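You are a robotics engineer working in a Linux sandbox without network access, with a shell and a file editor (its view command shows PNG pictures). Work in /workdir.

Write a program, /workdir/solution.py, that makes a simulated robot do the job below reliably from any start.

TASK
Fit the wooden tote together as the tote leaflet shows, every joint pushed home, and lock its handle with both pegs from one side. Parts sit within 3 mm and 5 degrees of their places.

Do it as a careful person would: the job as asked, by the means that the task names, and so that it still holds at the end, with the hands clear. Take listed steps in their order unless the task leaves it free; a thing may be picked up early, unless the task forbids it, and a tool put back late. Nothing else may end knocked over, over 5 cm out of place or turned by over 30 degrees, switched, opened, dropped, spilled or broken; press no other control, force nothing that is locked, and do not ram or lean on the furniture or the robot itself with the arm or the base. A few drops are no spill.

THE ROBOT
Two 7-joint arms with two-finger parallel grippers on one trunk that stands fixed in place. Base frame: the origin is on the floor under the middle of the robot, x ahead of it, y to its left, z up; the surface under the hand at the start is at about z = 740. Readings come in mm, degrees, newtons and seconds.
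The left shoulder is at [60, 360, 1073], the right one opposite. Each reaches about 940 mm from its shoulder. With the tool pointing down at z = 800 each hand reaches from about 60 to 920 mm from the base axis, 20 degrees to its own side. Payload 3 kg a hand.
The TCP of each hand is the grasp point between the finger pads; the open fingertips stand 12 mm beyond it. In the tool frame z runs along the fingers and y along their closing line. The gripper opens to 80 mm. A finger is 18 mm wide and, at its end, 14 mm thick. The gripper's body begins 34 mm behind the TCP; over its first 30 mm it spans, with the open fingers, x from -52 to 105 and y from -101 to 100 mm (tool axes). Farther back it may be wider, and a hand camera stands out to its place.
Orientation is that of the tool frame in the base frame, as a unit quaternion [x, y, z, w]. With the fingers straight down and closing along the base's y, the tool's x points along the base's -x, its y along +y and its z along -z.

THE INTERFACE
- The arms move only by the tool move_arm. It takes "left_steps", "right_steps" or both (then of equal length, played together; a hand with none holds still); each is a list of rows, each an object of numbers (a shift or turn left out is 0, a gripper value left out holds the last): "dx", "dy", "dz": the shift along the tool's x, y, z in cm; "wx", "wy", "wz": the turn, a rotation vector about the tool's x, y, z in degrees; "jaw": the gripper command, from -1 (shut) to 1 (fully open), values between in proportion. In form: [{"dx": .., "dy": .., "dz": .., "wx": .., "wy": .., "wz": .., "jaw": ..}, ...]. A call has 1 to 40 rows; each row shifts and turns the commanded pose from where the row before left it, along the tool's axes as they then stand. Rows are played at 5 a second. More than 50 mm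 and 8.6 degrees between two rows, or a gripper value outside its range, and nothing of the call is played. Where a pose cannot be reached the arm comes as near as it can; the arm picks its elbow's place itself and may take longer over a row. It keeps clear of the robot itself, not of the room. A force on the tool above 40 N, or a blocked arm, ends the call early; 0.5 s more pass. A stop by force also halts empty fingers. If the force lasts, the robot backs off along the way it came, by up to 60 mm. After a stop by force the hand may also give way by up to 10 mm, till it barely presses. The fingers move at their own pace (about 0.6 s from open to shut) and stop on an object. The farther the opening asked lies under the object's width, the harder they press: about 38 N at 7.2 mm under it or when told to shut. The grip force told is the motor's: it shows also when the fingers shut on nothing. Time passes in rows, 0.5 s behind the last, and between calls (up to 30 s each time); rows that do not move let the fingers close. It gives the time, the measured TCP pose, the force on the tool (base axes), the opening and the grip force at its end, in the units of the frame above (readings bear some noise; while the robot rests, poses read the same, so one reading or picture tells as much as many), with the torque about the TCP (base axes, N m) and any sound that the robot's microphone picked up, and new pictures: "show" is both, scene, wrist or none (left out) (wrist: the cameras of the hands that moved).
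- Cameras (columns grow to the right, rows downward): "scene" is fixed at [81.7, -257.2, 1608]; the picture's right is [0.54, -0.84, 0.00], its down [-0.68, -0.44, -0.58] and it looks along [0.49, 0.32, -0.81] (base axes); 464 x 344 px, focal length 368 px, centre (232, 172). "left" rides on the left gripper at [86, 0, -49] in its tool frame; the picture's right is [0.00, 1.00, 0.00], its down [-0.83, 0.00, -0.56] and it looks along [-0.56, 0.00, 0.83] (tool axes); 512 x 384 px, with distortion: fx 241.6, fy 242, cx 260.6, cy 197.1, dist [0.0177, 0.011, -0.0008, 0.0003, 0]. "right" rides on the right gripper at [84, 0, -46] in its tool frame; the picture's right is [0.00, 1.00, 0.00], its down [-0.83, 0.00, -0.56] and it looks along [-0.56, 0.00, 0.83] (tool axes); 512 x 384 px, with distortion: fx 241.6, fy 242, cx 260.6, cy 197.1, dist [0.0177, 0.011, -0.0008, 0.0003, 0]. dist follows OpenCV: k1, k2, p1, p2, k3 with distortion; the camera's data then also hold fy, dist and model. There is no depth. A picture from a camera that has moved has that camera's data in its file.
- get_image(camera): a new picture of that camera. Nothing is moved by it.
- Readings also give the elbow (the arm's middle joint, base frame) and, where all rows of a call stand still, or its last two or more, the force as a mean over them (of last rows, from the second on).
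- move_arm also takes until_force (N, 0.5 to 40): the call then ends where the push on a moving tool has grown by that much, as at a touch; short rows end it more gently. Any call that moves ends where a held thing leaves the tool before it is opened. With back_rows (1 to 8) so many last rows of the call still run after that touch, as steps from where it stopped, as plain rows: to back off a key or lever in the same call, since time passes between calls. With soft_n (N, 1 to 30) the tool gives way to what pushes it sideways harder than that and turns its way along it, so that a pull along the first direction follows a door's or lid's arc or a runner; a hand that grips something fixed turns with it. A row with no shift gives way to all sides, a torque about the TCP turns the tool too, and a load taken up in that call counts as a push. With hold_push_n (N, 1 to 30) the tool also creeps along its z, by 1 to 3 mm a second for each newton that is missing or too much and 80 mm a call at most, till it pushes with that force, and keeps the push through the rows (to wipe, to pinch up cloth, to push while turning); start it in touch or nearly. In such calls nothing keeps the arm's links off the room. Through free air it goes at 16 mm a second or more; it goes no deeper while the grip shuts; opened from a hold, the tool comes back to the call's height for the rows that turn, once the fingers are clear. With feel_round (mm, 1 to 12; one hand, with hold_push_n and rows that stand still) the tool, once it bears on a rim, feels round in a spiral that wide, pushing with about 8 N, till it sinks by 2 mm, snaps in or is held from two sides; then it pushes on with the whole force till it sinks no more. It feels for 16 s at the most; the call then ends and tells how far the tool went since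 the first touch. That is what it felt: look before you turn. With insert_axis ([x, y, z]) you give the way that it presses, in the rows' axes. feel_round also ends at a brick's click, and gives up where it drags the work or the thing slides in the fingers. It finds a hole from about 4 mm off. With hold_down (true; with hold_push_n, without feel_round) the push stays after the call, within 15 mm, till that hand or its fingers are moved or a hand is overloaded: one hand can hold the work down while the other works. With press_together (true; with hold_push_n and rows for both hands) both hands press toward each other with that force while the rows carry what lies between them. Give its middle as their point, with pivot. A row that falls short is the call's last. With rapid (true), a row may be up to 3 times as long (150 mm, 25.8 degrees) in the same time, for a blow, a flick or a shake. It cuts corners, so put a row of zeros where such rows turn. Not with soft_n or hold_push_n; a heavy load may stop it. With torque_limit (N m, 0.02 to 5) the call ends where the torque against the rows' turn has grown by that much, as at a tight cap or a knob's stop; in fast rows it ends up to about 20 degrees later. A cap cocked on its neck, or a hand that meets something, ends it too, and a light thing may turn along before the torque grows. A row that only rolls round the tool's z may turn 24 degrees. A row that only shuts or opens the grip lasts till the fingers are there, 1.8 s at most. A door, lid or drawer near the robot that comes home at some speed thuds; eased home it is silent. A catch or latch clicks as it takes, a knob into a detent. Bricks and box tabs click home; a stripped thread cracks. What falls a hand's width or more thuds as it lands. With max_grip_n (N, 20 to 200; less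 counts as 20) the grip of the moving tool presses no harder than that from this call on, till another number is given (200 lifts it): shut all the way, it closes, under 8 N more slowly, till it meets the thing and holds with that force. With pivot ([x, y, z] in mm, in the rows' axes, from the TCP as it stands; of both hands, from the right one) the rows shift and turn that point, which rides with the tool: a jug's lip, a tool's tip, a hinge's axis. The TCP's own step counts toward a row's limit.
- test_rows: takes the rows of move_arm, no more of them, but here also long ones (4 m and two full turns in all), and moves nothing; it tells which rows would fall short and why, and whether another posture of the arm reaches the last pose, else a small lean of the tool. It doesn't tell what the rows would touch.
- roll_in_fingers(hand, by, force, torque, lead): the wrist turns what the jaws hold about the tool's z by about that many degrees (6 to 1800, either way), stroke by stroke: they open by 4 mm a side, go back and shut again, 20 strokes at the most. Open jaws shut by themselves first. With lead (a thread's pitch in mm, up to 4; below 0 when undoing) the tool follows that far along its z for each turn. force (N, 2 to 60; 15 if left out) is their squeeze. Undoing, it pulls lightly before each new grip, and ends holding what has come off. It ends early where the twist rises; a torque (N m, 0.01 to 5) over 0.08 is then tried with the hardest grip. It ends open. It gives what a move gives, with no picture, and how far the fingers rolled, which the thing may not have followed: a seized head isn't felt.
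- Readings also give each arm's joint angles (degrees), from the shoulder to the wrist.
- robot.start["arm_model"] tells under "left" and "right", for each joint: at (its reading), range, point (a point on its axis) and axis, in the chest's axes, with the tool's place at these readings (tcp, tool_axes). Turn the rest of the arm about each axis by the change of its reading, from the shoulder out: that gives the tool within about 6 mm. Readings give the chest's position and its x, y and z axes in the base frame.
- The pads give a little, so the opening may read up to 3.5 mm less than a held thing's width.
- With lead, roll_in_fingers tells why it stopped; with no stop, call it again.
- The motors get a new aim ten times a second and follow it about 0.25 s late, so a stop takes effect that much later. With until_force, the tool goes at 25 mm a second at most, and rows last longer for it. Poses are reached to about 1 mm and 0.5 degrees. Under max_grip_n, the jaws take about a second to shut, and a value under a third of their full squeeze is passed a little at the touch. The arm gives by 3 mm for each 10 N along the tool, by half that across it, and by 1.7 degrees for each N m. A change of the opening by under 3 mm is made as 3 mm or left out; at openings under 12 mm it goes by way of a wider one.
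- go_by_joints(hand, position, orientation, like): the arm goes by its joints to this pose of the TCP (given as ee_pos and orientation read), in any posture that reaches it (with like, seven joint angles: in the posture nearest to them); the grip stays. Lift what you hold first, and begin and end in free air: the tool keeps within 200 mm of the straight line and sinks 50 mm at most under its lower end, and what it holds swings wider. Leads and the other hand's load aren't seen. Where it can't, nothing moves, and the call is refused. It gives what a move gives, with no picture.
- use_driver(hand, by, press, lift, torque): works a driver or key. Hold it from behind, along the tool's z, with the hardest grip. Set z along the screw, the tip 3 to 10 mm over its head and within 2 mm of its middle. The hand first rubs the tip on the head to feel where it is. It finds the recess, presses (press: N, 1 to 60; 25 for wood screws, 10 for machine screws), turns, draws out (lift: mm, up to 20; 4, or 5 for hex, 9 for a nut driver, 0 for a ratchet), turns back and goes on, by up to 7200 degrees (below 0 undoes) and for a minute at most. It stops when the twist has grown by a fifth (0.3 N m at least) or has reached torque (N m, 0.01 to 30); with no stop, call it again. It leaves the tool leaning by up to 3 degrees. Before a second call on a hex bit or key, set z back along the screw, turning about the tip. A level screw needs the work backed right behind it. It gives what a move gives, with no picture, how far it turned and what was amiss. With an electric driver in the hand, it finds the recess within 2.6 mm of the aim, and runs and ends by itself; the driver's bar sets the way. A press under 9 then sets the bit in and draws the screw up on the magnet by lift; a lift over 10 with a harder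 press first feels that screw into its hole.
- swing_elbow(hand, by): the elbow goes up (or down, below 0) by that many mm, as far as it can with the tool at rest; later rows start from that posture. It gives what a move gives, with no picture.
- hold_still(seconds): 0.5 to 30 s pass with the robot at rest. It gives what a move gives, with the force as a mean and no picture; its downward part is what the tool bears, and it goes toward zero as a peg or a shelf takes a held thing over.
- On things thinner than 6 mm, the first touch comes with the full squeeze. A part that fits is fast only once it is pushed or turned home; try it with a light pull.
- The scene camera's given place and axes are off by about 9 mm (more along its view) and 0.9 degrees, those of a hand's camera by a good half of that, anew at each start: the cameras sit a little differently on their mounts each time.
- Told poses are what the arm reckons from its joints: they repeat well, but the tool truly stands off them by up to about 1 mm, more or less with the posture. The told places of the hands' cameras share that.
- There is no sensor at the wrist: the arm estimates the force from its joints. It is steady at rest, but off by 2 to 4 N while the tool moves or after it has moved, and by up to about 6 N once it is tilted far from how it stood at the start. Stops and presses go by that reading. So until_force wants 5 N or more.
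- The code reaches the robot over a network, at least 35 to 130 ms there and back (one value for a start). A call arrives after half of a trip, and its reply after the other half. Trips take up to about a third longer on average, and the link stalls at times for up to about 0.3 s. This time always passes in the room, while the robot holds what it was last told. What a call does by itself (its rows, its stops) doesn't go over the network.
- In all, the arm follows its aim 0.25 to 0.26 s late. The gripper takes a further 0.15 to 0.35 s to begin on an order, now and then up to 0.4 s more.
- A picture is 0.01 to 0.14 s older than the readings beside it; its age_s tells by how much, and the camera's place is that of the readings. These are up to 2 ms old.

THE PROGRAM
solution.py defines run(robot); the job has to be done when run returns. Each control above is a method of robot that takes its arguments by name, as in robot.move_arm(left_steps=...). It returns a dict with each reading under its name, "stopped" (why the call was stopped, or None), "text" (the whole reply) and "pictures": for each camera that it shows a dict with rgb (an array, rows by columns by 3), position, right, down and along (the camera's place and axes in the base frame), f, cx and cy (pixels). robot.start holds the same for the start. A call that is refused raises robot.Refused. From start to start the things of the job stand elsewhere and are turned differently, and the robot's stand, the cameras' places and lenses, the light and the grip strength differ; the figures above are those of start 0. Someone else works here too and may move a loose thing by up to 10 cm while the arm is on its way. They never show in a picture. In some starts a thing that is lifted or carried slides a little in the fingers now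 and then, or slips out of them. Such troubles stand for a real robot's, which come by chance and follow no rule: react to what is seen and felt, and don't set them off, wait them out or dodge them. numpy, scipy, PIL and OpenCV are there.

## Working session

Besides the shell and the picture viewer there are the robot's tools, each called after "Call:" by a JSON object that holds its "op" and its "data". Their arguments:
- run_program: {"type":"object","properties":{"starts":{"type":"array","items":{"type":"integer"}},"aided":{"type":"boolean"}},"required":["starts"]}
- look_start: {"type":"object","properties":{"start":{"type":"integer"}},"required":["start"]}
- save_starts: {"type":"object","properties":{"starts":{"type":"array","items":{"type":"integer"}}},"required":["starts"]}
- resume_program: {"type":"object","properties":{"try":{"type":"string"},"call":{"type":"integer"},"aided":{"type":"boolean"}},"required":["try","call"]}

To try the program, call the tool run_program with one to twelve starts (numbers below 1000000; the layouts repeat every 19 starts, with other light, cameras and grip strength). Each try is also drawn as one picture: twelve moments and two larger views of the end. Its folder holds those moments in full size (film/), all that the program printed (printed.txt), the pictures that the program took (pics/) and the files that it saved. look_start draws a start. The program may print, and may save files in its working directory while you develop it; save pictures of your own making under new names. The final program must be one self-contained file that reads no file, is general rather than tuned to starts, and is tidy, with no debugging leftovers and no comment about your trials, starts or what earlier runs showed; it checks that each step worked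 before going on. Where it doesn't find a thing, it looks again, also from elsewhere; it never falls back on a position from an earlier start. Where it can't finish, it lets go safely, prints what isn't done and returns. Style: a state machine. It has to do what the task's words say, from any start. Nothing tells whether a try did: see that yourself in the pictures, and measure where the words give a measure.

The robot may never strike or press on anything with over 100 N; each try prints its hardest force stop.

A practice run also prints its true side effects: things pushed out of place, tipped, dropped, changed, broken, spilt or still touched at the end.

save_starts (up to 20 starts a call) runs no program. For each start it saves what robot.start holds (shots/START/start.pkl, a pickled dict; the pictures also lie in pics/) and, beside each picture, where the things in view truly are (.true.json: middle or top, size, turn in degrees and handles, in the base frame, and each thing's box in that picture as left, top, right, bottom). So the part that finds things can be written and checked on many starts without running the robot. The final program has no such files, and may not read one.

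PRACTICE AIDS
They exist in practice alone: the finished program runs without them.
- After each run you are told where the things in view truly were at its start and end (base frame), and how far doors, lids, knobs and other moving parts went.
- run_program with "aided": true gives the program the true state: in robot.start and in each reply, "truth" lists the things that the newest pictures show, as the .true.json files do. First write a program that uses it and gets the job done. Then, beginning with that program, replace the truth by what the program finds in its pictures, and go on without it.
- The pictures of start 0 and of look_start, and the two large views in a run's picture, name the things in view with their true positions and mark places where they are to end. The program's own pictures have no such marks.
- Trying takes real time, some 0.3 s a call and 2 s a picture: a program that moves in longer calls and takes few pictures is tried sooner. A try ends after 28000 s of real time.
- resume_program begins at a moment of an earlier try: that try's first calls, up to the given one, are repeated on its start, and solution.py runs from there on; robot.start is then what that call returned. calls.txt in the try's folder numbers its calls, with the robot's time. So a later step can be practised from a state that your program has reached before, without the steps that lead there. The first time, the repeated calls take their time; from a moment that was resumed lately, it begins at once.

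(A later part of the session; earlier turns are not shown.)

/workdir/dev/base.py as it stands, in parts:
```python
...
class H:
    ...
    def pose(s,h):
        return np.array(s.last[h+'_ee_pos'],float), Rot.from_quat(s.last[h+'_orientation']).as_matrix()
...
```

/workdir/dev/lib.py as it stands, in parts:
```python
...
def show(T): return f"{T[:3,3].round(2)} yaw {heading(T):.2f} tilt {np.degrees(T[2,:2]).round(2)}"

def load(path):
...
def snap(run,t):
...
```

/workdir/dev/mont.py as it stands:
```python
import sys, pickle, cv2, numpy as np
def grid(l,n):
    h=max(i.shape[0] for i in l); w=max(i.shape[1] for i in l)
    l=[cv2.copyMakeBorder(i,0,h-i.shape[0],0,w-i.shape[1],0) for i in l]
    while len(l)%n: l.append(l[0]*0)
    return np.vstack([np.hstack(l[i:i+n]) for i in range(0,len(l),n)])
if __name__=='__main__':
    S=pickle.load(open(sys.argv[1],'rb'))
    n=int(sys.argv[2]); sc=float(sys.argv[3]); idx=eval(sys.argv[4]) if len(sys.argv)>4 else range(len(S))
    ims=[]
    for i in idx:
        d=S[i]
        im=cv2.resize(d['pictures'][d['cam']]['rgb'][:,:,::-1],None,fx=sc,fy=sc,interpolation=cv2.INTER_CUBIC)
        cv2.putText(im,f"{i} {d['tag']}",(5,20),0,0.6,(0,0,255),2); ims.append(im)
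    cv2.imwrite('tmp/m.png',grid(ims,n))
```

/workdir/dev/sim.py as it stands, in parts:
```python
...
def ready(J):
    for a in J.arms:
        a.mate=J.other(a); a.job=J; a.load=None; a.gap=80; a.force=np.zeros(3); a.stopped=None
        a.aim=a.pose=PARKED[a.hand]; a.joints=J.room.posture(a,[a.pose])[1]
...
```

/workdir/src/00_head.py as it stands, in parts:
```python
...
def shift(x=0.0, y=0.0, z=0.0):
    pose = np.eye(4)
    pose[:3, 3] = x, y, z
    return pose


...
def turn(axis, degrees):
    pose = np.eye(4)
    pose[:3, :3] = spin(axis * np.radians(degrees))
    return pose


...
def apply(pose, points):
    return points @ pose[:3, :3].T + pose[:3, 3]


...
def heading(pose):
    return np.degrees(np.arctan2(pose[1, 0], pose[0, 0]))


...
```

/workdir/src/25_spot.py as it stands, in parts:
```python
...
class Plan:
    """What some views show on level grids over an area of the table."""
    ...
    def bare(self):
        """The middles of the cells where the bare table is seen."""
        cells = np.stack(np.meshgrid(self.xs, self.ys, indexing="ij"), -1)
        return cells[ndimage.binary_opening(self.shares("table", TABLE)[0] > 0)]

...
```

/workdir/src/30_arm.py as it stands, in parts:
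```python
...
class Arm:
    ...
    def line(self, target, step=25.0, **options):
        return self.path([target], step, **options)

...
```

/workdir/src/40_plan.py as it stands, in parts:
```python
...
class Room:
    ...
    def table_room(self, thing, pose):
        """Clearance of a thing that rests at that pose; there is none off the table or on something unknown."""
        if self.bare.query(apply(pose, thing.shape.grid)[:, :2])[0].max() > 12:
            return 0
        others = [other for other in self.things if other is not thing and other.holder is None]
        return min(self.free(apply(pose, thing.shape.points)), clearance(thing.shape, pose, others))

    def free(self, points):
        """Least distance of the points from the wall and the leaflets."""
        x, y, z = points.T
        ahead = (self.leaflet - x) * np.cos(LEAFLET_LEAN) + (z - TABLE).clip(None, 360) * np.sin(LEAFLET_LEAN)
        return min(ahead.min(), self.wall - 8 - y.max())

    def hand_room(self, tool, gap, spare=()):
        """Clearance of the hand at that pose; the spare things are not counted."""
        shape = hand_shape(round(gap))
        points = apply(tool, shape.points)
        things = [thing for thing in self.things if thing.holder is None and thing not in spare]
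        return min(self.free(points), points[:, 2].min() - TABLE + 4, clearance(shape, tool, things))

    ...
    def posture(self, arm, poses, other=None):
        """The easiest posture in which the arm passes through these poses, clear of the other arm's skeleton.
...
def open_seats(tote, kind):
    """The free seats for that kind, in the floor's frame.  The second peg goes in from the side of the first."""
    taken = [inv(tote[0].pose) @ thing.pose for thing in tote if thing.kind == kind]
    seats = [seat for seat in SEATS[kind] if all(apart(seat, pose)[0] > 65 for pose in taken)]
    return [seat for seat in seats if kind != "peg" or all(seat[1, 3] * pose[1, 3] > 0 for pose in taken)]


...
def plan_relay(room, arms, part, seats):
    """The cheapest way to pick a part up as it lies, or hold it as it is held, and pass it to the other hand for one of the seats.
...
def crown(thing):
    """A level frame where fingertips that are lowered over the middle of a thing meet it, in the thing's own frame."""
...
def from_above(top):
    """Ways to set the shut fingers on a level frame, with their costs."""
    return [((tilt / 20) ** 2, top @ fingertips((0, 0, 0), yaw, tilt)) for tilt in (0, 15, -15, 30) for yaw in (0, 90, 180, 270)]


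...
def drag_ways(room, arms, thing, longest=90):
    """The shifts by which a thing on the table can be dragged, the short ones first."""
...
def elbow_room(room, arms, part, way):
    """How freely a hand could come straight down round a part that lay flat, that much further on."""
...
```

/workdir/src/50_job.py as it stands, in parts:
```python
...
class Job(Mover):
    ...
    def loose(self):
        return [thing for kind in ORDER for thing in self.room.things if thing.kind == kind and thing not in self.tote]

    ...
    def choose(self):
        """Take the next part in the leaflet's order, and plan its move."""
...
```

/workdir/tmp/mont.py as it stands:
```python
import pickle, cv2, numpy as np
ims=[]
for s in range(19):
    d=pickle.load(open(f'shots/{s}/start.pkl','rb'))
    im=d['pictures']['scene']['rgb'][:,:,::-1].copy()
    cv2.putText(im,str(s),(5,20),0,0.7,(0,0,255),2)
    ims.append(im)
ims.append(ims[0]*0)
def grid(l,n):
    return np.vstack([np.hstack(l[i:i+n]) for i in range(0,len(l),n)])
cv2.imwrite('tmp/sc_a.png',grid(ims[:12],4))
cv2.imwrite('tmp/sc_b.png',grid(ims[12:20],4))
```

```bash
cd /workdir && grep -n "def leaflet" -A32 src/25_spot.py; cat src/10_shapes.py | sed -n 1,149p; sed -n 1,178p src/30_arm.py
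```

```text
80:    def leaflet(self):
81-        """How far ahead the foot of the leaflets stands."""
82-        painted, seen = self.shares("white", TABLE)
83-        white = ndimage.binary_opening(painted > 0.7 * seen, np.ones((3, 8))) & (self.xs[:, None] > 650)
84-        return self.xs[np.nonzero(white.sum(1) > 25)[0].min(initial=len(self.xs) - 1)] - CELL
85-
86-
87-class Cloud:
88-    """For each point in a box, how the views speak for (1) or against (-1) a part's paint that no known thing accounts for."""
89-
90-    def __init__(self, views, part, room, box, pitch):
91-        self.shape, self.corner, self.pitch = part.shape, box[0], pitch
92-        known, table = [thing for thing in room.things if thing is not part], room.box()[:, :2]
93-        cells = np.stack(np.meshgrid(*[np.arange(low, high, pitch) for low, high in box.T], indexing="ij"), -1)
94-        self.cells = cells.reshape(-1, 3)
95-        ayes, noes = np.zeros((2, len(self.cells)))
96-        for view in views:
97-            pixels, shown = view.project(self.cells)
98-            for thing in known:
99-                shown[shown] = ~thing.hides(view, self.cells[shown], -2)
100-            columns, rows = np.rint(pixels[shown]).astype(int).T
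101-            painted = shown.copy()
102-            painted[shown] = np.isin(view.paints[rows, columns], [list(PAINTS).index(paint) for paint in LOOKS[part.shape.paint]])
103-            noes += shown & ~painted
104-            rays = self.cells - view.camera[:3, 3]
105-            feet = self.cells + rays * (self.cells[:, 2:] - TABLE) / (-rays[:, 2:]).clip(1)
106-            painted &= ((feet[:, :2] > table[0]) & (feet[:, :2] < table[1])).all(1)
107-            for thing in known:
108-                if set(LOOKS.get(thing.shape.paint, ())) & set(LOOKS[part.shape.paint]):
109-                    painted[painted] = ~thing.hides(view, feet[painted], -3)
110-            ayes += painted
111-        votes = ((ayes - 2 * noes) / (ayes + noes + 1)).clip(-1, 1)
112-        for thing in known:
# ---------------------------------------------------------------- drawings of the things

def block(x0, x1, y0, y1, z0, z1):
    return np.array([[x0, y0, z0], [x1, y1, z1]], float)


def both(x0, x1, y0, y1, z0, z1):
    """A block and its mirror image in x."""
    return [block(x0, x1, y0, y1, z0, z1), block(-x1, -x0, y0, y1, z0, z1)]


def block_edges(blocks, pitch):
    """Points along the edges of a union of blocks, with their directions."""
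    cuts = [np.unique(blocks[:, :, k]) for k in range(3)]
    cells = np.stack(np.meshgrid(*[(c[1:] + c[:-1]) / 2 for c in cuts], indexing="ij"), -1)
    inside = (cells[..., None, :] > blocks[:, 0]) & (cells[..., None, :] < blocks[:, 1])
    solid = np.pad(inside.all(-1).any(-1), 1).astype(int)
    points, ways = [], []
    for k in range(3):
        a, b = (k + 1) % 3, (k + 2) % 3
        grid = solid.transpose(a, b, k)
        corner = (grid[1:, 1:] + grid[:-1, 1:] + grid[1:, :-1] + grid[:-1, :-1]) % 2
        for i, j in zip(*np.nonzero(corner.any(-1))):
            ends = cuts[k][np.nonzero(np.diff(corner[i, j]))[0]]
            for start, stop in ends.reshape(-1, 2):
                count = max(2, round((stop - start) / pitch))
                run = np.zeros((count, 3))
                run[:, a], run[:, b] = cuts[a][i], cuts[b][j]
                run[:, k] = start + (stop - start) * (np.arange(count) + 1) / (count + 1)
                points.append(run)
                ways.append(np.tile(np.eye(3)[k], (count, 1)))
    return points, ways


def ring(centre, axis, radius, count=20):
    """Points round a circle about one of the axes, with their directions."""
    a, b = np.eye(3)[(axis + 1) % 3], np.eye(3)[(axis + 2) % 3]
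    angle = np.arange(count)[:, None] * 2 * np.pi / count
    return centre + radius * (np.cos(angle) * a + np.sin(angle) * b), np.cos(angle) * b - np.sin(angle) * a


class Shape:
    """A solid made of blocks and round rods (axis, a point on it, length from there, radius).

    rims are circles to be seen on it; fills are blocks that show no edges of their own.
    """

    def __init__(self, paint, blocks=(), rods=(), rims=(), fills=(), pitch=4.0):
        self.paint, self.rods = paint, [(axis, np.array(foot, float), length, radius) for axis, foot, length, radius in rods]
        points, ways = block_edges(np.array(blocks), pitch) if len(blocks) else ([], [])
        for rim in rims:
            circle, directions = ring(*rim)
            points.append(circle)
            ways.append(directions)
        self.points, self.ways = np.vstack(points), np.vstack(ways)
        self.blocks = np.array([*blocks, *fills]).reshape(-1, 2, 3)
        hulls = []
        for axis, foot, length, radius in self.rods:
            hulls.append(np.array([foot - radius, foot + radius]))
            hulls[-1][:, axis] = foot[axis], foot[axis] + length
        self.hull = np.array([*self.blocks, *hulls])
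        self.bounds = np.array([self.hull[:, 0].min(0), self.hull[:, 1].max(0)])
        self.radius = np.linalg.norm(np.abs(self.bounds).max(0))

    def grid(self):
        """Points some 8 mm apart through the box round the solid."""
        lines = [np.linspace(low, high, int((high - low) / 8) + 2) for low, high in self.bounds.T]
        return np.stack(np.meshgrid(*lines), -1).reshape(-1, 3)

    def edges(self, eye):
        """Edge points and directions, with the outlines of the rods as seen from eye."""
        points, ways = [self.points], [self.ways]
        for axis, foot, length, radius in self.rods:
            along = np.eye(3)[axis]
            out = (eye - foot) * (1 - along)
            near = min(radius / max(np.linalg.norm(out), 1e-6), 1.0)
            line = foot + along * np.arange(2, length - 1, min(radius / 1.5, 2.5))[:, None]
            for side in (-1, 1):
                points.append(line + radius * (near * unit(out) + side * np.sqrt(1 - near ** 2) * np.cross(along, unit(out))))
                ways.append(np.tile(along, (len(line), 1)))
        return np.vstack(points), np.vstack(ways)

    def hides(self, eye, points, slack=0.35):
        """Which of the points lie behind or inside this solid, seen from eye."""
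        rays = points - eye
        rays[np.abs(rays) < 1e-6] = 1e-6
        hidden = crosses(self.bounds[None] + np.array([[slack], [-slack]]), eye, rays)
        which = np.nonzero(hidden)[0]
        rays = rays[which]
        hit = np.zeros(len(rays), bool)
        if len(self.blocks):
            hit |= crosses(self.blocks + np.array([[slack], [-slack]]), eye, rays)
        for axis, foot, length, radius in self.rods:
            rest, start = [k for k in range(3) if k != axis], eye - foot
            span = np.sort((np.array([slack, length - slack]) - start[axis]) / rays[:, [axis]], 1).clip(0, 1)
            nearest = (-(rays[:, rest] @ start[rest]) / (rays[:, rest] ** 2).sum(1)).clip(span[:, 0], span[:, 1])
            close = np.linalg.norm(start[rest] + nearest[:, None] * rays[:, rest], axis=1) < radius - slack
            hit |= close & (span[:, 1] > span[:, 0])
        hidden[which] = hit
        return hidden

    def distance(self, points):
        """Distance of each point from the solid; below zero inside it."""
        out = np.maximum(self.hull[:, 0] - points[:, None], points[:, None] - self.hull[:, 1])
        return (np.linalg.norm(out.clip(0), axis=2) + out.max(2).clip(None, 0)).min(1)


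def crosses(blocks, eye, rays):
    """Which of the stretches from eye to eye + ray pass through one of the blocks."""
    a, b = (blocks[:, 0] - eye) / rays[:, None], (blocks[:, 1] - eye) / rays[:, None]
    return (np.minimum(a, b).max(2).clip(0) < np.maximum(a, b).min(2).clip(None, 1)).any(1)


def rack(length, width, slots):
    """A board stand: two slotted rails along y, joined at their ends."""
    cuts = [-length, *[at + side * gap for at, gap in slots for side in (-1, 1)], length]
    teeth = [b for y0, y1 in zip(cuts[::2], cuts[1::2]) for b in both(width - 12, width, y0, y1, 0, 36)]
    ties = [block(-width, width, -length, 12 - length, 0, 20), block(-width, width, length - 12, length, 0, 20)]
    return Shape("blue", teeth + ties + both(width - 12, width, -length, length, 0, 20))


SHAPES = {
    "floor": Shape("pine", [block(-90.6, 90.6, -70, 70, -18, 0), *both(109.4, 130, -70, 70, -18, 0),
                    block(-130, 130, 25.4, 70, -18, 0), block(-130, 130, -70, -25.4, -18, 0)]),
    "end": Shape("pine", [block(-25, 25, -9, 9, -17, 28), block(-70, 70, -9, 9, 0, 28), block(-43.6, 43.6, -9, 9, 0, 56),
                  block(-30, 30, -9, 9, 0, 105), *both(56.4, 70, -9, 9, 0, 56), *both(9.4, 30, -9, 9, 0, 135)],
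                 rims=[((x, 0, 120), 0, 4.6) for x in (-30, -9.4, 9.4, 30)]),
    "side": Shape("red", [block(-90.6, 90.6, -6, 6, 0, 28), block(-31.6, 31.6, -6, 6, 0, 55.1), block(-30.8, 30.8, -6, 6, 0, 56),
                   *both(44.4, 90.6, -6, 6, 0, 55.1), *both(45.2, 130, -6, 6, 28, 56), *both(109.4, 130, -6, 6, 0, 56)],
                  fills=[*both(30.4, 31.2, -6, 6, 54.7, 55.5), *both(44.8, 45.6, -6, 6, 54.7, 55.5)]),
    "divider": Shape("brown", [block(-70, 70, -6, 6, 28, 56), block(-43.6, 43.6, -6, 6, 0, 56), *both(56.4, 70, -6, 6, 0, 56)]),
    "lid": Shape("pine", [block(-44, 44, -56, 56, 0, 7), block(-31, 31, -43, 43, -6, 7)],
                 rods=[(2, (0, 0, 7), 8, 7), (2, (0, 0, 15), 12, 10)],
                 rims=[((0, 0, z), 2, radius) for z, radius in ((7, 7), (15, 10), (27, 10))]),
    "handle": Shape("orange", both(90, 130, -9, 9, -15, 15), [(0, (-86, y, z), 172, 4) for y in (-9, 9) for z in (-11, 11)],
                    rims=[*[((x, y, 0), 1, 4.6) for x in (-100, 100) for y in (-9, 9)],
                          *[((x, y, z), 2, 4) for x in (-86, 86) for y in (-9, 9) for z in (-11, 11)]],
                    fills=[block(-100, 100, -9.4, 9.4, -15.4, 15.4), block(-86, 86, -13, 13, -11.5, 11.5)]),
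    "peg": Shape("brown", rods=[(0, (-16, 0, 0), 16, 9), (0, (0, 0, 0), 61, 4)],
                 rims=[((x, 0, 0), 0, radius) for x, radius in ((-15.7, 8.7), (-0.3, 8.7), (0, 4), (63, 2.8))]),
    "fork top": Shape("pine", [block(0.2, 20.6, -9, 9, 14.9, 15), block(39.4, 59.8, -9, 9, 14.9, 15)], pitch=1.5),
    "long stand": rack(101, 40, [(-77, 6.5), (-27, 6.5), (25, 9.5), (77, 9.5)]),
    "short stand": rack(50, 72, [(-26, 6.5), (26, 6.5)]),
    "peg rest": Shape("blue", [block(-25, 25, -40, 40, 0, 16), block(-25, 25, -20.5, 20.5, 0, 21),
                       block(-25, 25, 29.5, 40, 0, 21), block(-25, 25, -40, -29.5, 0, 21)]),
}


# ---------------------------------------------------------------- the arms

GIRTH = 55
HAND_BALLS = np.array([(0, -55, -65), (0, 55, -65), (65, 0, -70), (0, 0, -65), (0, 0, -130), (0, 0, -190), (0, 0, -245)], float)


class Trouble(Exception):
    """A step did not go as planned."""


class Chain:
    """Kinematics of one arm."""

    def __init__(self, start, hand):
        model, axes, chest = start["arm_model"][hand], np.array(start["chest axes"]).T, np.array(start["chest position"])
        self.zero, self.limits = np.array(model["at"]), np.array(model["range"])
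        self.points, self.axes = np.array(model["point"]) @ axes.T + chest, unit(np.array(model["axis"]) @ axes.T)
        self.tool = shift(*(axes @ model["tcp"] + chest))
        self.tool[:3, :3] = Rotation.from_matrix(axes @ np.array(model["tool_axes"]).T).as_matrix()

    def forward(self, joints):
        """The tool's pose, and a point and the axis of each joint."""
        frame, points, axes = np.eye(4), np.empty((7, 3)), np.empty((7, 3))
        for k, angle in enumerate(np.radians(joints - self.zero)):
            points[k], axes[k] = apply(frame, self.points[k]), frame[:3, :3] @ self.axes[k]
            link = np.eye(4)
            link[:3, :3] = spin(self.axes[k] * angle)
            link[:3, 3] = self.points[k] - link[:3, :3] @ self.points[k]
            frame = frame @ link
        return frame @ self.tool, points, axes

    def solve(self, pose, joints, swivel, roughly=False):
        """Joint angles near the given ones that reach the pose with the third joint at swivel.

        If there are none it gives None, or with roughly those that come nearest.
        """
        for _ in range(30):
            tool, points, axes = self.forward(joints)
            miss = np.r_[pose[:3, 3] - tool[:3, 3], 300 * cv2.Rodrigues(pose[:3, :3] @ tool[:3, :3].T)[0].ravel(),
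                         100 * np.radians(swivel - joints[2])]
            if np.linalg.norm(miss) < 0.5:
                return joints
            jacobian = np.vstack([np.cross(axes, tool[:3, 3] - points).T, 300 * axes.T, 100 * np.eye(7)[2]])
            step = np.degrees(np.linalg.solve(jacobian.T @ jacobian + 100 * np.eye(7), jacobian.T @ miss))
            moved = (joints + step * min(1, 30 / np.abs(step).max())).clip(self.limits[:, 0] + 2, self.limits[:, 1] - 2)
            if np.abs(moved - joints).max() < 0.02:
                break
            joints = moved
        return joints if roughly else None

    def postures(self, pose, swivel):
        """Elbow-up postures that reach the pose."""
        way = pose[:3, 3] - 210 * pose[:3, 2] - self.points[0]
        bearing = np.degrees(np.arctan2(way[1], way[0]))
        roll = heading(pose @ inv(DOWN)) - bearing
        for last in (roll - 360, roll, roll + 360):
            last *= self.axes[6, 2]
            if self.limits[6, 0] - 45 < last < self.limits[6, 1] + 45:
                guess = np.array([(bearing * self.axes[0, 2]) - 0.7 * swivel, 15, swivel, 110, 0, 55, last])
                joints = self.solve(pose, guess.clip(*self.limits.T), swivel)
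                if joints is not None:
                    yield joints

    def skeleton(self, joints):
        """Centres of balls of radius GIRTH that cover the forearm, the wrist and the hand."""
        tool, points, axes = self.forward(joints)
        forearm = np.linspace(points[3], points[4], 9)
        return np.vstack([forearm, forearm[4:] + 70 * axes[5], forearm[4:] - 70 * axes[5], apply(tool, HAND_BALLS)])

    def strain(self, joints):
        """How awkward a posture is: near the joints' limits, stretched out, with the elbow swung aside or the wrist bent back."""
        room = np.minimum(joints - self.limits[:, 0], self.limits[:, 1] - joints)
        bends = max(0, 62 - joints[3]) / 10, joints[2] / 40, joints[4] / 90, max(0, 14 - joints[5]) / 8
        return (np.r_[(20 - room).clip(0) / 8, bends] ** 2).sum()


def camera_pose(picture):
    pose = shift(*picture["position"])
    pose[:3, :3] = Rotation.from_matrix(np.array([picture[k] for k in ("right", "down", "along")]).T).as_matrix()
    return pose


class Arm:
    """One arm with its hand and camera.  pose is where the tool is, aim where it is told to be."""

    def __init__(self, robot, hand):
        self.robot, self.hand = robot, hand
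        self.side = 1 if hand == "left" else -1
        self.chain = Chain(robot.start, hand)
        self.read(robot.start)
        self.aim = self.pose
        self.mount = self.told_mount = inv(self.pose) @ camera_pose(robot.start["pictures"][hand])
        self.table_tint, self.load, self.grip = np.array([-0.06, -0.12, 5.0]), None, None

    def read(self, reply):
        self.pose = shift(*reply[self.hand + "_ee_pos"])
        self.pose[:3, :3] = Rotation.from_quat(reply[self.hand + "_orientation"]).as_matrix()
        self.joints = np.array(reply[self.hand + "_joint angles"], float)
        self.gap = reply[self.hand + "_finger_gap"]
        self.force = np.array(reply[self.hand + "_force"], float)
        self.stopped = reply["stopped"]
        if self.stopped:
            self.aim = self.pose

    def view(self, reply):
        """The reply's picture.  The camera's axes are told more finely than the tool's, so they refine the pose."""
        picture = reply["pictures"][self.hand]
        self.pose = self.pose.copy()
        self.pose[:3, :3] = camera_pose(picture)[:3, :3] @ self.told_mount[:3, :3].T
        return View(self, picture, self.pose, self.gap)

    def play(self, rows, **options):
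        reply = self.robot.move_arm(**{self.hand + "_steps": rows}, **options)
        self.read(reply)
        return reply

    def look(self):
        return self.view(self.play([{}, {}], show="wrist"))

    def rows(self, target, step):
        """Rows along the straight line from the aim to the target."""
        way, angle = target[:3, 3] - self.aim[:3, 3], np.degrees(untwist(inv(self.aim) @ target)[3:])
        count = max(1, int(np.ceil(max(np.linalg.norm(way) / step, np.linalg.norm(angle) / min(6, step)))))
        rows, axes = [], self.aim[:3, :3]
        for _ in range(count):
            values = np.r_[axes.T @ way / 10, angle] / count
            rows.append(dict(zip(("dx", "dy", "dz", "wx", "wy", "wz"), map(float, values))))
            axes = axes @ spin(np.radians(angle) / count)
        return rows

    def path(self, targets, step=25.0, rest=0, **options):
        """Move in straight lines through the targets, step mm a row.  True if nothing stopped it."""
        rows = []
        for target in targets:
            rows += self.rows(target, step)
            self.aim = target
        rows += [{}] * rest
        for first in range(0, len(rows), 40):
            self.play(rows[first:first + 40], **options)
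            if self.stopped:
                return False
        return True

    def line(self, target, step=25.0, **options):
        return self.path([target], step, **options)

    def rest(self):
        """Stand still for a moment and give the force on the tool."""
        stopped = self.stopped
        self.play([{}, {}])
        self.stopped = stopped
        return self.force

    def settle(self, target):
        """Move to a near target with a last row that is large enough to be followed closely."""
        return self.path([shift(z=2) @ target @ turn(Z, 1.3)], 10) and self.line(target)

    def swing(self, target, joints):
        """Move by the joints into the given posture.  True if the arm got there."""
        try:
            self.read(self.robot.go_by_joints(hand=self.hand, position=target[:3, 3].tolist(), like=joints.tolist(),
                                              orientation=Rotation.from_matrix(target[:3, :3]).as_quat().tolist()))
        except self.robot.Refused as why:
            log("    REFUSED", why, self.joints, joints, show(self.pose), show(target))
            return False
        self.aim = self.pose
        return not self.stopped

    def jaws(self, gap, **options):
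        self.play([{"jaw": float(np.clip(gap / 40 - 1, -1, 1))}, {}, {}, {}], **options)


def gaze(arm, target, distance, bearing, slope):
    """Tool pose whose camera looks at the target along that bearing, slope degrees below the horizon."""
    camera = shift(*target) @ turn(Z, bearing) @ turn(Y, slope + 90) @ turn(Z, 90) @ shift(z=-distance)
    return camera @ inv(arm.mount)
```

```bash
cd /workdir/dev && cat lib.py; cat > t71.py <<'E'
from lib import *
J=snap('071_start901234',681.2)
p=J.loose()[0]; R=J.room
print(R.leaflet,R.wall,show(p.pose),p.pose.round(2))
print('table_room',R.table_room(p,p.pose),'free',R.free(apply(p.pose,p.shape.points)), 'bare',R.bare.query(apply(p.pose,p.shape.grid)[:,:2])[0].max())
for t in R.things: print(t.kind,show(t.pose))
top=crown(p); print(show(p.pose@top))
for c,tool in from_above(top):
    T=p.pose@tool
    print(round(c,1),R.hand_room(T,0,[p]).round(1),[round(R.posture(a,[T,shift(z=70)@T])[0],1) for a in J.arms])
for ang in range(0,360,30):
    print(ang,[round(float(R.table_room(p,shift(*d*turn(Z,heading(p.pose)+ang)[:3,0])@p.pose)),1) for d in (10,25,40,60,90,115,140)])
print(list(drag_ways(R,J.arms,p,220)))
E
python t71.py
```

```text
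import glob, pickle, sys, time
exec(''.join(open(f).read() for f in sorted(glob.glob('/workdir/src/*.py'))))
from mont import grid
np.set_printoptions(precision=2,suppress=True,linewidth=200)
_A=np.radians(34.23)
M0=np.eye(4); M0[:3,:3]=np.array([[0,1,0],[-np.cos(_A),0,-np.sin(_A)],[-np.sin(_A),0,np.cos(_A)]]).T; M0[:3,3]=86,0,-49.3
class FakeArm:
    def __init__(s,name): s.name=name; s.mount=M0.copy(); s.told_mount=M0.copy(); s.pose=np.eye(4); s.load=None; s.table_tint=np.array([-0.06,-0.12,5.0])
def oldviews(path,arms):
    out=[]
    for d in pickle.load(open(path,'rb')):
        if 'tcp' not in d: out.append(None); continue
        p=d['pictures'][d['cam']]; u,_,vt=np.linalg.svd(np.array([p['right'],p['down'],p['along']]).T)
        T=np.eye(4); T[:3,:3]=u@vt@M0[:3,:3].T; T[:3,3]=d['tcp'][0]
        gap=d['last'][d['cam']+'_finger_gap'] if 'last' in d else 80
        v=View(arms[d['cam']],p,T,gap); v.d=d; out.append(v)
    return out
def draw(view,things,k=2,others=None,label=None):
    im=cv2.resize(view.rgb[:,:,::-1],None,fx=k,fy=k,interpolation=cv2.INTER_CUBIC)
    tones=view.light
    for t in things:
        P,W=visible_edges(view,t,list(things)+list(others or []))
        if not len(P): continue
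        T=t.place(view); uv=view.project(apply(T,P))[0]; al=view.project(apply(T,P+W))[0]-uv
        off,c=find_edges(tones,uv,unit(al)[:,::-1]*(-1,1),2)
        for p,o,cc in zip(uv,off,c):
            col=(0,255,0) if abs(o)<0.6 and cc>3 else ((255,255,0) if cc<=3 else (255,0,255))
            cv2.circle(im,tuple((((p+.5)*k-.5)*16).astype(int)),14 if k>1 else 8,col,-1,cv2.LINE_AA,4)
    if label: cv2.putText(im,label,(5,18),0,0.55,(0,0,255),2)
    return im
def rect(v,T,w,h,k=6,plane='xz',gain=1.0):
    from v0 import ticks
    a,b=np.meshgrid(np.arange(-w*k,w*k+1)/k,np.arange(h[1]*k,h[0]*k-1,-1)/k)
    P=np.zeros((a.size,3)); P[:,'xyz'.index(plane[0])]=a.ravel(); P[:,'xyz'.index(plane[1])]=b.ravel()
    uv=v.pixels(apply(inv(v.camera)@T,P)).reshape(*a.shape,2).astype(np.float32)
    return ticks(cv2.remap(v.rgb[:,:,::-1].copy(),uv[...,0],uv[...,1],cv2.INTER_CUBIC),w,h,k,gain)
def at(x,y,z,yaw): return shift(x,y,z)@turn(Z,yaw)
def show(T): return f"{T[:3,3].round(2)} yaw {heading(T):.2f} tilt {np.degrees(T[2,:2]).round(2)}"

def load(path):
    D=pickle.load(open(path+'/views.pkl','rb')); arms={}; V=[]
    for d in D:
        if d['hand'] not in arms:
            a=arms[d['hand']]=FakeArm(d['hand']); a.hand=d['hand']; a.told_mount=d['told']; a.mount=d['told'].copy()
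        if d['picture']['rgb'].ndim<3: d['picture']['rgb']=cv2.imdecode(d['picture']['rgb'],1)
        v=View(arms[d['hand']],d['picture'],d['tool'],d['gap']); v.d=d; v.id=len(V); V.append(v)
    for a in arms.values(): balance(a,V[:8])
    return V,arms
def sheet(V,n=4,k=1.0,path='/workdir/tmp/m.png'):
    ims=[]
    for i,v in enumerate(V):
        im=cv2.resize(v.rgb[:,:,::-1],None,fx=k,fy=k,interpolation=cv2.INTER_AREA if k<1 else cv2.INTER_CUBIC); cv2.putText(im,str(i),(5,18),0,.6,(0,0,255),2); ims.append(im)
    cv2.imwrite(path,grid(ims,n))
def ortho(V,z=740,xs=(250,1200),ys=(-600,950),res=2.5):
    gx,gy=np.meshgrid(np.arange(xs[1],xs[0],-res),np.arange(ys[1],ys[0],-res),indexing='ij')
    P=np.c_[gx.ravel(),gy.ravel(),np.full(gx.size,z)]
    out=np.zeros((gx.size,3),np.uint8); best=np.full(gx.size,-1.)
    for v in V:
        uv,ok=v.project(P); q=unit(v.camera[:3,3]-P)[:,2]*ok
        m=ok&(q>best); best[m]=q[m]; i=uv[m].round().astype(int); out[m]=v.rgb[i[:,1],i[:,0],::-1]
    im=out.reshape(*gx.shape,3).copy()
    for x in range(300,1200,100): cv2.putText(im,str(x),(0,int((xs[1]-x)/res)+4),0,.35,(0,255,255),1); cv2.line(im,(28,int((xs[1]-x)/res)),(im.shape[1],int((xs[1]-x)/res)),(0,160,160),1) if x%200==0 else 0
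    for y in range(-400,1000,200): cv2.putText(im,str(y),(int((ys[1]-y)/res)-10,im.shape[0]-4),0,.35,(0,255,255),1); cv2.line(im,(int((ys[1]-y)/res),0),(int((ys[1]-y)/res),im.shape[0]-15),(0,160,160),1)
    return im
import json
def truth(s):
    out={}
    for f in glob.glob(f'/workdir/shots/{s%19}/pics/*.true.json'):
        for t in json.load(open(f))['things']: out[(t['name'],tuple(t['centre']))]=t
    return list(out.values())
def true_scene(s):
    """Room built from the saved truth and survey fits."""
    T=truth(s); th=[]; g=lambda n:[t for t in T if t['name']==n]
    for n,k,z in (('tote floor','floor',758),('tote end','end',760),('tote side','side',760),('tote divider','divider',760),('tote lid','lid',746),('tote handle','handle',755)):
        for t in g(n): th.append(Thing(k,at(*t['centre'][:2],z,t['yaw']+(90 if k=='lid' else 0))))
    for t in g('locking peg'): th.append(Thing('peg',at(*t['centre'][:2],760,t['yaw']-90)@shift(-24)))
    of=lambda k:[t for t in th if t.kind==k]
    d=max(of('divider'),key=lambda t:t.pose[1,3]); th.append(Thing('long stand',d.pose@shift(0,27,-20)))
    d=of('side'); T0=d[0].pose.copy(); T0[:3,3]=(d[0].pose[:3,3]+d[1].pose[:3,3])/2; th.append(Thing('short stand',T0@shift(z=-20)))
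    d=of('peg'); T0=d[0].pose.copy(); T0[:3,3]=(d[0].pose[:3,3]+d[1].pose[:3,3])/2; th.append(Thing('peg rest',T0@shift(27,0,-20)))
    w=max((t['centre'] for t in g('wing nut')),key=lambda c:c[1])
    r=Room(th); r.wall,r.leaflet=w[1]+1030,w[0]+288
    r.bare=cKDTree(np.stack(np.meshgrid(np.arange(340,r.leaflet,4),np.arange(-300,r.wall,4)),-1).reshape(-1,2)); return r
def fake_arms():
    st=pickle.load(open('/workdir/shots/0/start.pkl','rb')); A=[]
    for h in HANDS:
        a=FakeArm(h); a.hand=h; a.side=1 if h=='left' else -1; a.chain=Chain(st,h); A.append(a)
    return A
QUIET=[]
def log(*a): QUIET or print(*a)
def told(b): return f"m {b.match:.2f}/{b.count} {(untwist(inv(b.first)@b.frame)*[1,1,1,57,57,57]).round(1)}"
def check(t): return ''
def snap(run,t):
    S=pickle.load(open(f'/workdir/runs/{run}/snap.pkl','rb')); S=S[min(S,key=lambda u:abs(u-t))]
    memo=pickle.loads(S['memo']); O={f'@{i}':object.__new__(globals()[c]) for i,(c,_) in memo.items()}
    def dec(x):
        if isinstance(x,str): return O.get(x,x)
        if type(x) is tuple and len(x)==2 and isinstance(x[0],str) and x[0]=='tree': return cKDTree(x[1])
        if type(x) in (list,tuple): return type(x)(dec(y) for y in x)
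        return {k:dec(v) for k,v in x.items()} if isinstance(x,dict) else x
    for i,(c,d) in memo.items():
        o=O[f'@{i}']; vars(o).update(dec(d))
        if c=='Thing': o.shape=SHAPES[o.kind]
    J=O[S['root']]; J.room.failed=collections.Counter(); return J
844.0 548.0 [811.23 -91.26 752.78] yaw 89.77 tilt [  0.06 -57.3 ] [[  0.    -0.    -1.   811.23]
 [  1.     0.     0.   -91.26]
 [  0.    -1.     0.   752.78]
 [  0.     0.     0.     1.  ]]
table_room 0 free 17.15168844159119 bare 25.853747591121284
floor [498.58  98.57 758.04] yaw 114.28 tilt [-0.02 -0.  ]
long stand [558.35 379.84 739.81] yaw -32.33 tilt [-0.17  0.02]
divider [514.21  63.93 758.06] yaw 24.28 tilt [ 0.   -0.02]
divider [482.95 133.21 758.03] yaw 24.28 tilt [ 0.   -0.02]
end [457.45 189.72 758.  ] yaw -155.72 tilt [-0.    0.02]
end [539.71   7.42 758.08] yaw -155.72 tilt [-0.    0.02]
short stand [ 680.68 -188.83  739.37] yaw -83.51 tilt [-0.13  0.15]
side [453.    78.01 758.04] yaw -65.72 tilt [0.02 0.  ]
side [544.16 119.13 758.05] yaw 114.28 tilt [-0.02 -0.  ]
peg rest [ 466.16 -168.    739.43] yaw -8.48 tilt [-0.03  0.05]
peg [ 435.85 -188.26  759.42] yaw -8.48 tilt [-0.03  0.05]
peg [ 443.08 -139.8   759.46] yaw -8.48 tilt [-0.03  0.05]
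lid [498.57  98.59 814.04] yaw 114.28 tilt [-0.02 -0.  ]
handle [811.23 -91.26 752.78] yaw 89.77 tilt [  0.06 -57.3 ]
[811.23 -91.26 765.78] yaw 89.77 tilt [-0. -0.]
0.0 -30.0 [inf, np.float64(5.1)]
0.0 -32.6 [inf, np.float64(5.2)]
0.0 -30.0 [inf, np.float64(6.6)]
0.0 14.0 [inf, np.float64(5.2)]
0.6 -31.3 [inf, inf]
0.6 -9.6 [inf, np.float64(0.0)]
0.6 -31.1 [inf, np.float64(1.1)]
0.6 -12.7 [inf, inf]
0.6 -31.1 [inf, np.float64(1.1)]
0.6 -48.4 [inf, inf]
0.6 -31.3 [inf, inf]
0.6 14.0 [inf, np.float64(0.0)]
2.2 -33.9 [inf, inf]
2.2 14.0 [inf, np.float64(0.2)]
2.2 -33.7 [inf, np.float64(0.4)]
2.2 -48.6 [inf, inf]
0 [0.0, 0.0, 0.0, 0.0, 0.0, 0.0, 0.0]
30 [0.0, 0.0, 0.0, 0.0, 0.0, 0.0, 0.0]
60 [0.0, 0.0, 0.0, 0.0, 0.0, 0.0, 0.0]
90 [0.0, 0.0, 0.0, 0.0, 0.0, 0.0, 0.0]
120 [0.0, 0.0, 0.0, 0.0, 0.0, 0.0, 0.0]
150 [0.0, 0.0, 0.0, 0.0, 0.0, 0.0, 0.0]
180 [0.0, 0.0, 0.0, 0.0, 0.0, 0.0, 0.0]
210 [0.0, 0.0, 0.0, 0.0, 0.0, 0.0, 0.0]
240 [0.0, 0.0, 0.0, 0.0, 0.0, 0.0, 0.0]
270 [0.0, 0.0, 0.0, 0.0, 0.0, 0.0, 0.0]
300 [0.0, 0.0, 0.0, 0.0, 0.0, 0.0, 0.0]
330 [0.0, 0.0, 0.0, 0.0, 0.0, 0.0, 0.0]
[]
```

View /workdir/runs/071_start901234/pics/468_right.png

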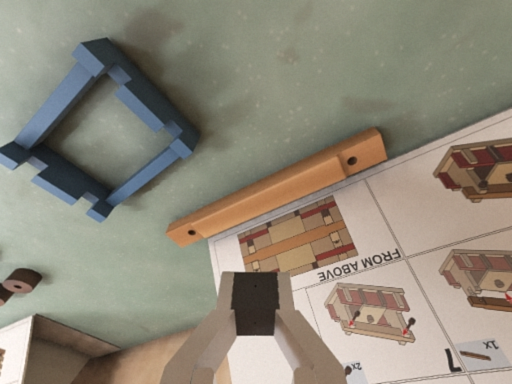

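```bash
cd /workdir/dev && sed -n 1,80p ../src/25_spot.py; cat > t72.py <<'E'
from lib import *
J=snap('071_start901234',681.2); J0=snap('067_start901234',673.6)
V,arms=load('/workdir/runs/067_start901234')
for v in V[:8]:
    v.arm.mount=v.d['mount']
plan=Plan(V[:8]); b=plan.bare()
im=np.zeros((700,1000,3),np.uint8)
for x,y in b: cv2.circle(im,(int(600-y),int(950-x)),1,(0,160,0),-1)
for x,y in J0.room.bare.data: im[int(950-x)%700,int(600-y)%1000]=(255,255,255)
for t in J.room.things:
    for x,y,z in apply(t.pose,t.shape.points): im[int(950-x),int(600-y)]=(0,100,255)
cv2.line(im,(0,950-844),(1000,950-844),(255,0,0))
cv2.imwrite('/workdir/tmp/m.png',im)
E
python t72.py
```

```text
# ---------------------------------------------------------------- searching the pictures

CELL = 4.0
WORKTOP = (280, 1000, -460, 860)        # the searched area: x from, to, y from, to
LOOKS = {       # what a paint may be taken for
    "pine": ("pine", "orange"), "orange": ("orange", "pine"), "red": ("red",), "brown": ("brown", "orange"),
}


class Plan:
    """What some views show on level grids over an area of the table."""

    def __init__(self, views, area=WORKTOP):
        self.views, self.levels = views, {}
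        self.xs, self.ys = np.arange(area[0], area[1], CELL), np.arange(area[2], area[3], CELL)

    def shares(self, paint, height):
        """For each cell at that height: the weight of the views that show the paint there, and of all that show the cell."""
        if height not in self.levels:
            cells = np.stack(np.meshgrid(self.xs, self.ys, height, indexing="ij"), -1).reshape(-1, 3)
            shares = np.zeros((len(PAINTS), len(cells)), np.float32)
            for view in self.views:
                pixels, shown = view.project(cells)
                if view.load:
                    shown &= ~view.load.hides(view, cells, -2)
                columns, rows = np.rint(pixels[shown]).astype(int).T
                shares[view.paints[rows, columns], shown] += unit(view.camera[:3, 3] - cells[shown])[:, 2] ** 4
            self.levels[height] = shares.reshape(-1, len(self.xs), len(self.ys))
        return self.levels[height][list(PAINTS).index(paint)], self.levels[height].sum(0)

    def spot(self, things, count=3):
        """Likely places of things that stand together: (score, shift and turn on the table), best first.

        The things are given as they would rest about the origin.  A place scores where the views show
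        the paint of each top face on that face, and at least one view shows another paint beside it.
        """
        boxes = [(np.sort(apply(thing.pose, box), 0), "brown" if thing.kind == "lid" and k > 1 else thing.shape.paint)
                 for thing in things for k, box in enumerate(thing.shape.hull)]
        half = int(max(np.linalg.norm(np.abs(box[:, :2]).max(0)) for box, _ in boxes) / CELL) + 5
        steps = CELL * np.arange(-half, half + 1)
        cells = np.stack(np.meshgrid(steps, steps, indexing="ij"), -1)
        terms, covered, weight = [], np.zeros(cells.shape[:2], bool), 0
        for top, paint in sorted({(round(box[1, 2]), paint) for box, paint in boxes}, reverse=True):
            away = np.min([np.maximum(box[0, :2] - cells, cells - box[1, :2]).max(2) for box, own in boxes
                           if own == paint and round(box[1, 2]) >= top], 0)
            inside, outside = (away <= 0) & ~covered, (away > 4) & (away < 16) & ~covered
            covered |= inside
            if inside.sum() > 15:
                painted, seen = self.shares(paint, top - 2)
                worth = np.float32(inside.sum() ** 0.25)
                terms.append((painted / (seen + 0.03), inside * worth / np.float32(inside.sum())))
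                terms.append((-((painted + 0.02) / (seen + 0.04)) ** 3, outside * worth / np.float32(outside.sum())))
                weight += worth
        size = [cv2.getOptimalDFTSize(len(axis) + half) for axis in (self.xs, self.ys)]
        spectra = [fft.rfft2(evidence, size) for evidence, _ in terms]
        best, best_turn = np.full((len(self.xs), len(self.ys)), -1.0), 0
        for degrees in range(0, 360, 6):
            warp = cv2.getRotationMatrix2D((half, half), degrees + 180, 1)
            total = sum(spectrum * fft.rfft2(cv2.warpAffine(pattern, warp, pattern.shape), size)
                        for spectrum, (_, pattern) in zip(spectra, terms))
            score = fft.irfft2(total, size)[half:half + len(self.xs), half:half + len(self.ys)] / weight
            best_turn, best = np.where(score > best, degrees, best_turn), np.maximum(score, best)
        places = []
        for _ in range(count):
            i, j = np.unravel_index(best.argmax(), best.shape)
            places.append((best[i, j], shift(self.xs[i], self.ys[j]) @ turn(Z, best_turn[i, j])))
            best[max(i - 5, 0):i + 6, max(j - 5, 0):j + 6] = -1
        return places

    def bare(self):
        """The middles of the cells where the bare table is seen."""
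        cells = np.stack(np.meshgrid(self.xs, self.ys, indexing="ij"), -1)
        return cells[ndimage.binary_opening(self.shares("table", TABLE)[0] > 0)]

    def wall(self):
        """How far to the left the table top is seen to reach."""
        beyond = (np.sum(self.shares("table", TABLE)[0] > 0, 0) < 20) & (self.ys > 400)
        return self.ys[np.nonzero(beyond)[0].min(initial=len(self.ys) - 1)] - CELL

    def leaflet(self):
```

View /workdir/tmp/m.png

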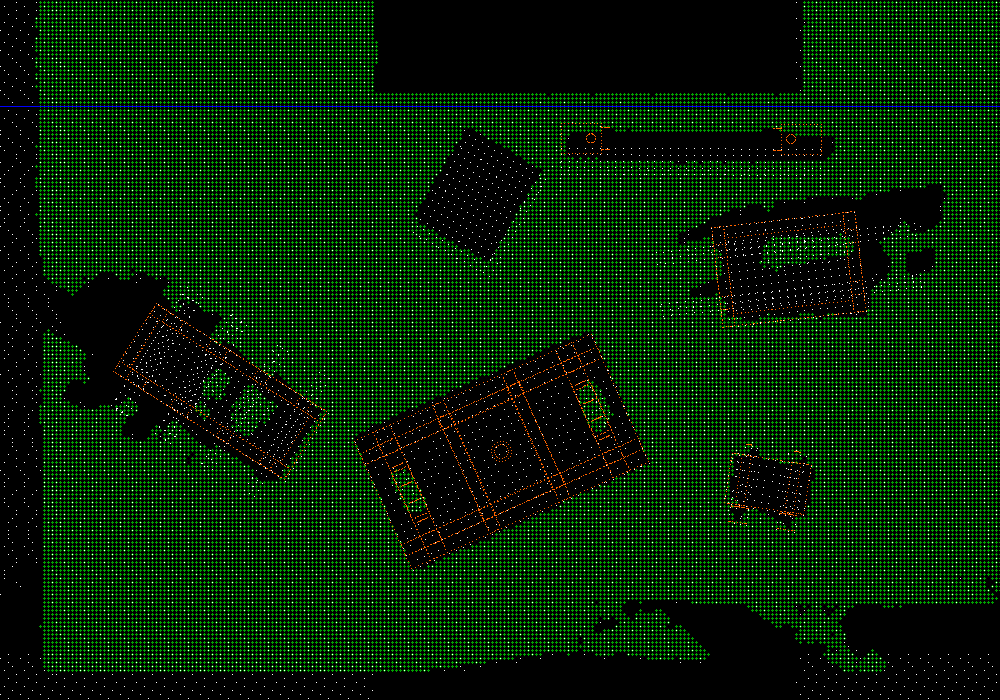

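```bash
cd /workdir/dev && cat > t73.py <<'E'
from sim import *
J=snap('071_start901234',681.2); J0=snap('067_start901234',673.6)
V,arms=load('/workdir/runs/067_start901234')
for v in V[:8]: v.arm.mount=v.d['mount']
plan=Plan(V[:8]); R=J.room; p=J.loose()[0]
S=J0.surveyed[1]
full=cKDTree(np.vstack([plan.bare(),*[apply(t.pose,t.shape.grid)[:,:2] for t in S.things]]))
for name,tree in (('thin',J0.room.bare),('full',full)):
    R.bare=tree
    print(name,'table_room',R.table_room(p,p.pose), 'bare',R.bare.query(apply(p.pose,p.shape.grid)[:,:2])[0].max())
    for ang in range(0,360,30):
        print(ang,[round(float(R.table_room(p,shift(*d*turn(Z,heading(p.pose)+ang)[:3,0])@p.pose)),1) for d in (10,25,40,60,90,115,140)])
    t0=time.time(); W=list(drag_ways(R,J.arms,p,220)); print([ (w[:2].round().tolist(),round(float(elbow_room(R,J.arms,p,w)),1)) for w in W],time.time()-t0)
    print(plan_relay(R,J.arms,p,[J.tote[0].pose@s for s in open_seats(J.tote,'handle')])[0])
    ready(J); J.troubles=3
    try:
        st=J.choose(); print(st.__name__,J.way)
    except Trouble as t: print(t)
E
python t73.py
```

```text
thin table_room 14.0 bare 11.280756275519668
0 [0.0, 14.0, 14.0, 0.0, 14.0, 14.0, 14.0]
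30 [0.0, 0.0, 14.0, 14.0, 14.0, 14.0, 12.6]
60 [0.0, 14.0, 14.0, 12.5, -5.2, -8.4, -5.7]
90 [0.0, 14.0, 14.0, 1.0, -10.5, -6.2, 0.1]
120 [0.0, 14.0, 14.0, 5.5, 0.0, 0.0, 0.0]
150 [0.0, 0.0, 14.0, 14.0, 0.0, 0.0, 0.0]
180 [0.0, 0.0, 14.0, 0.0, 0.0, 0.0, 0.0]
210 [0.0, 0.0, 0.0, 0.0, 0.0, 0.0, 0.0]
240 [0.0, 0.0, 0.0, 0.0, 0.0, 0.0, 0.0]
270 [0.0, -5.1, 0.0, 0.0, 0.0, 0.0, 0.0]
300 [0.0, 0.0, 0.0, 0.0, 0.0, 0.0, 0.0]
330 [0.0, 0.0, 0.0, 0.0, 0.0, 0.0, 0.0]
[] 0.004687309265136719
100.0
there is no way to bring the handle
full table_room 14.0 bare 9.194145038737597
0 [14.0, 14.0, 14.0, 14.0, 14.0, 14.0, 14.0]
30 [14.0, 14.0, 14.0, 14.0, 14.0, 14.0, 12.6]
60 [14.0, 14.0, 14.0, 12.5, -5.2, -8.4, -5.7]
90 [14.0, 14.0, 14.0, 1.0, -10.5, -6.2, 0.1]
120 [14.0, 14.0, 14.0, 5.5, -7.9, -11.4, 0.0]
150 [14.0, 14.0, 14.0, 14.0, 0.0, 0.0, 0.0]
180 [14.0, 14.0, 14.0, 14.0, 14.0, 14.0, 14.0]
210 [12.7, 6.1, -0.5, -9.4, 0.0, 0.0, 0.0]
240 [9.5, -2.1, -13.6, 0.0, 0.0, 0.0, 0.0]
270 [8.2, -5.1, -18.5, 0.0, 0.0, 0.0, 0.0]
300 [9.4, -2.2, -13.8, 0.0, 0.0, 0.0, 0.0]
330 [12.7, 5.9, -0.8, -9.8, 0.0, 0.0, 0.0]
[([0.0, 25.0], -37.2), ([-12.0, 22.0], -25.0), ([-22.0, 13.0], -16.8), ([-25.0, 0.0], -13.8), ([-22.0, -12.0], -16.7), ([-13.0, -22.0], -24.8), ([-0.0, -25.0], -36.0), ([12.0, -22.0], -48.2), ([0.0, 40.0], -38.1), ([-20.0, 35.0], -18.3), ([-35.0, 20.0], -5.2), ([-40.0, 0.0], -0.4), ([-35.0, -20.0], -5.1), ([-20.0, -35.0], -18.1), ([-0.0, -40.0], -35.9), ([0.0, 60.0], -40.5), ([-30.0, 52.0], -9.5), ([-52.0, 30.0], 9.5), ([-30.0, -52.0], -9.1), ([-0.0, -60.0], -35.8), ([0.0, 90.0], -56.4), ([-45.0, 78.0], 3.8), ([-0.0, -90.0], -35.7), ([0.0, 115.0], -43.4), ([-57.0, 100.0], 14.0), ([-0.0, -115.0], -35.6), ([1.0, 140.0], -39.5), ([-70.0, 122.0], 14.0), ([-1.0, -140.0], -35.5), ([1.0, 165.0],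 -38.1), ([-82.0, 143.0], 14.0), ([-1.0, -165.0], -35.4), ([1.0, 190.0], -37.5), ([-94.0, 165.0], 14.0), ([-1.0, -190.0], -35.3), ([1.0, 215.0], -37.4), ([-107.0, 187.0], 14.0), ([-1.0, -215.0], -35.2)] 13.824486494064331
100.0
drag [-57.09  99.83   0.  ]
```

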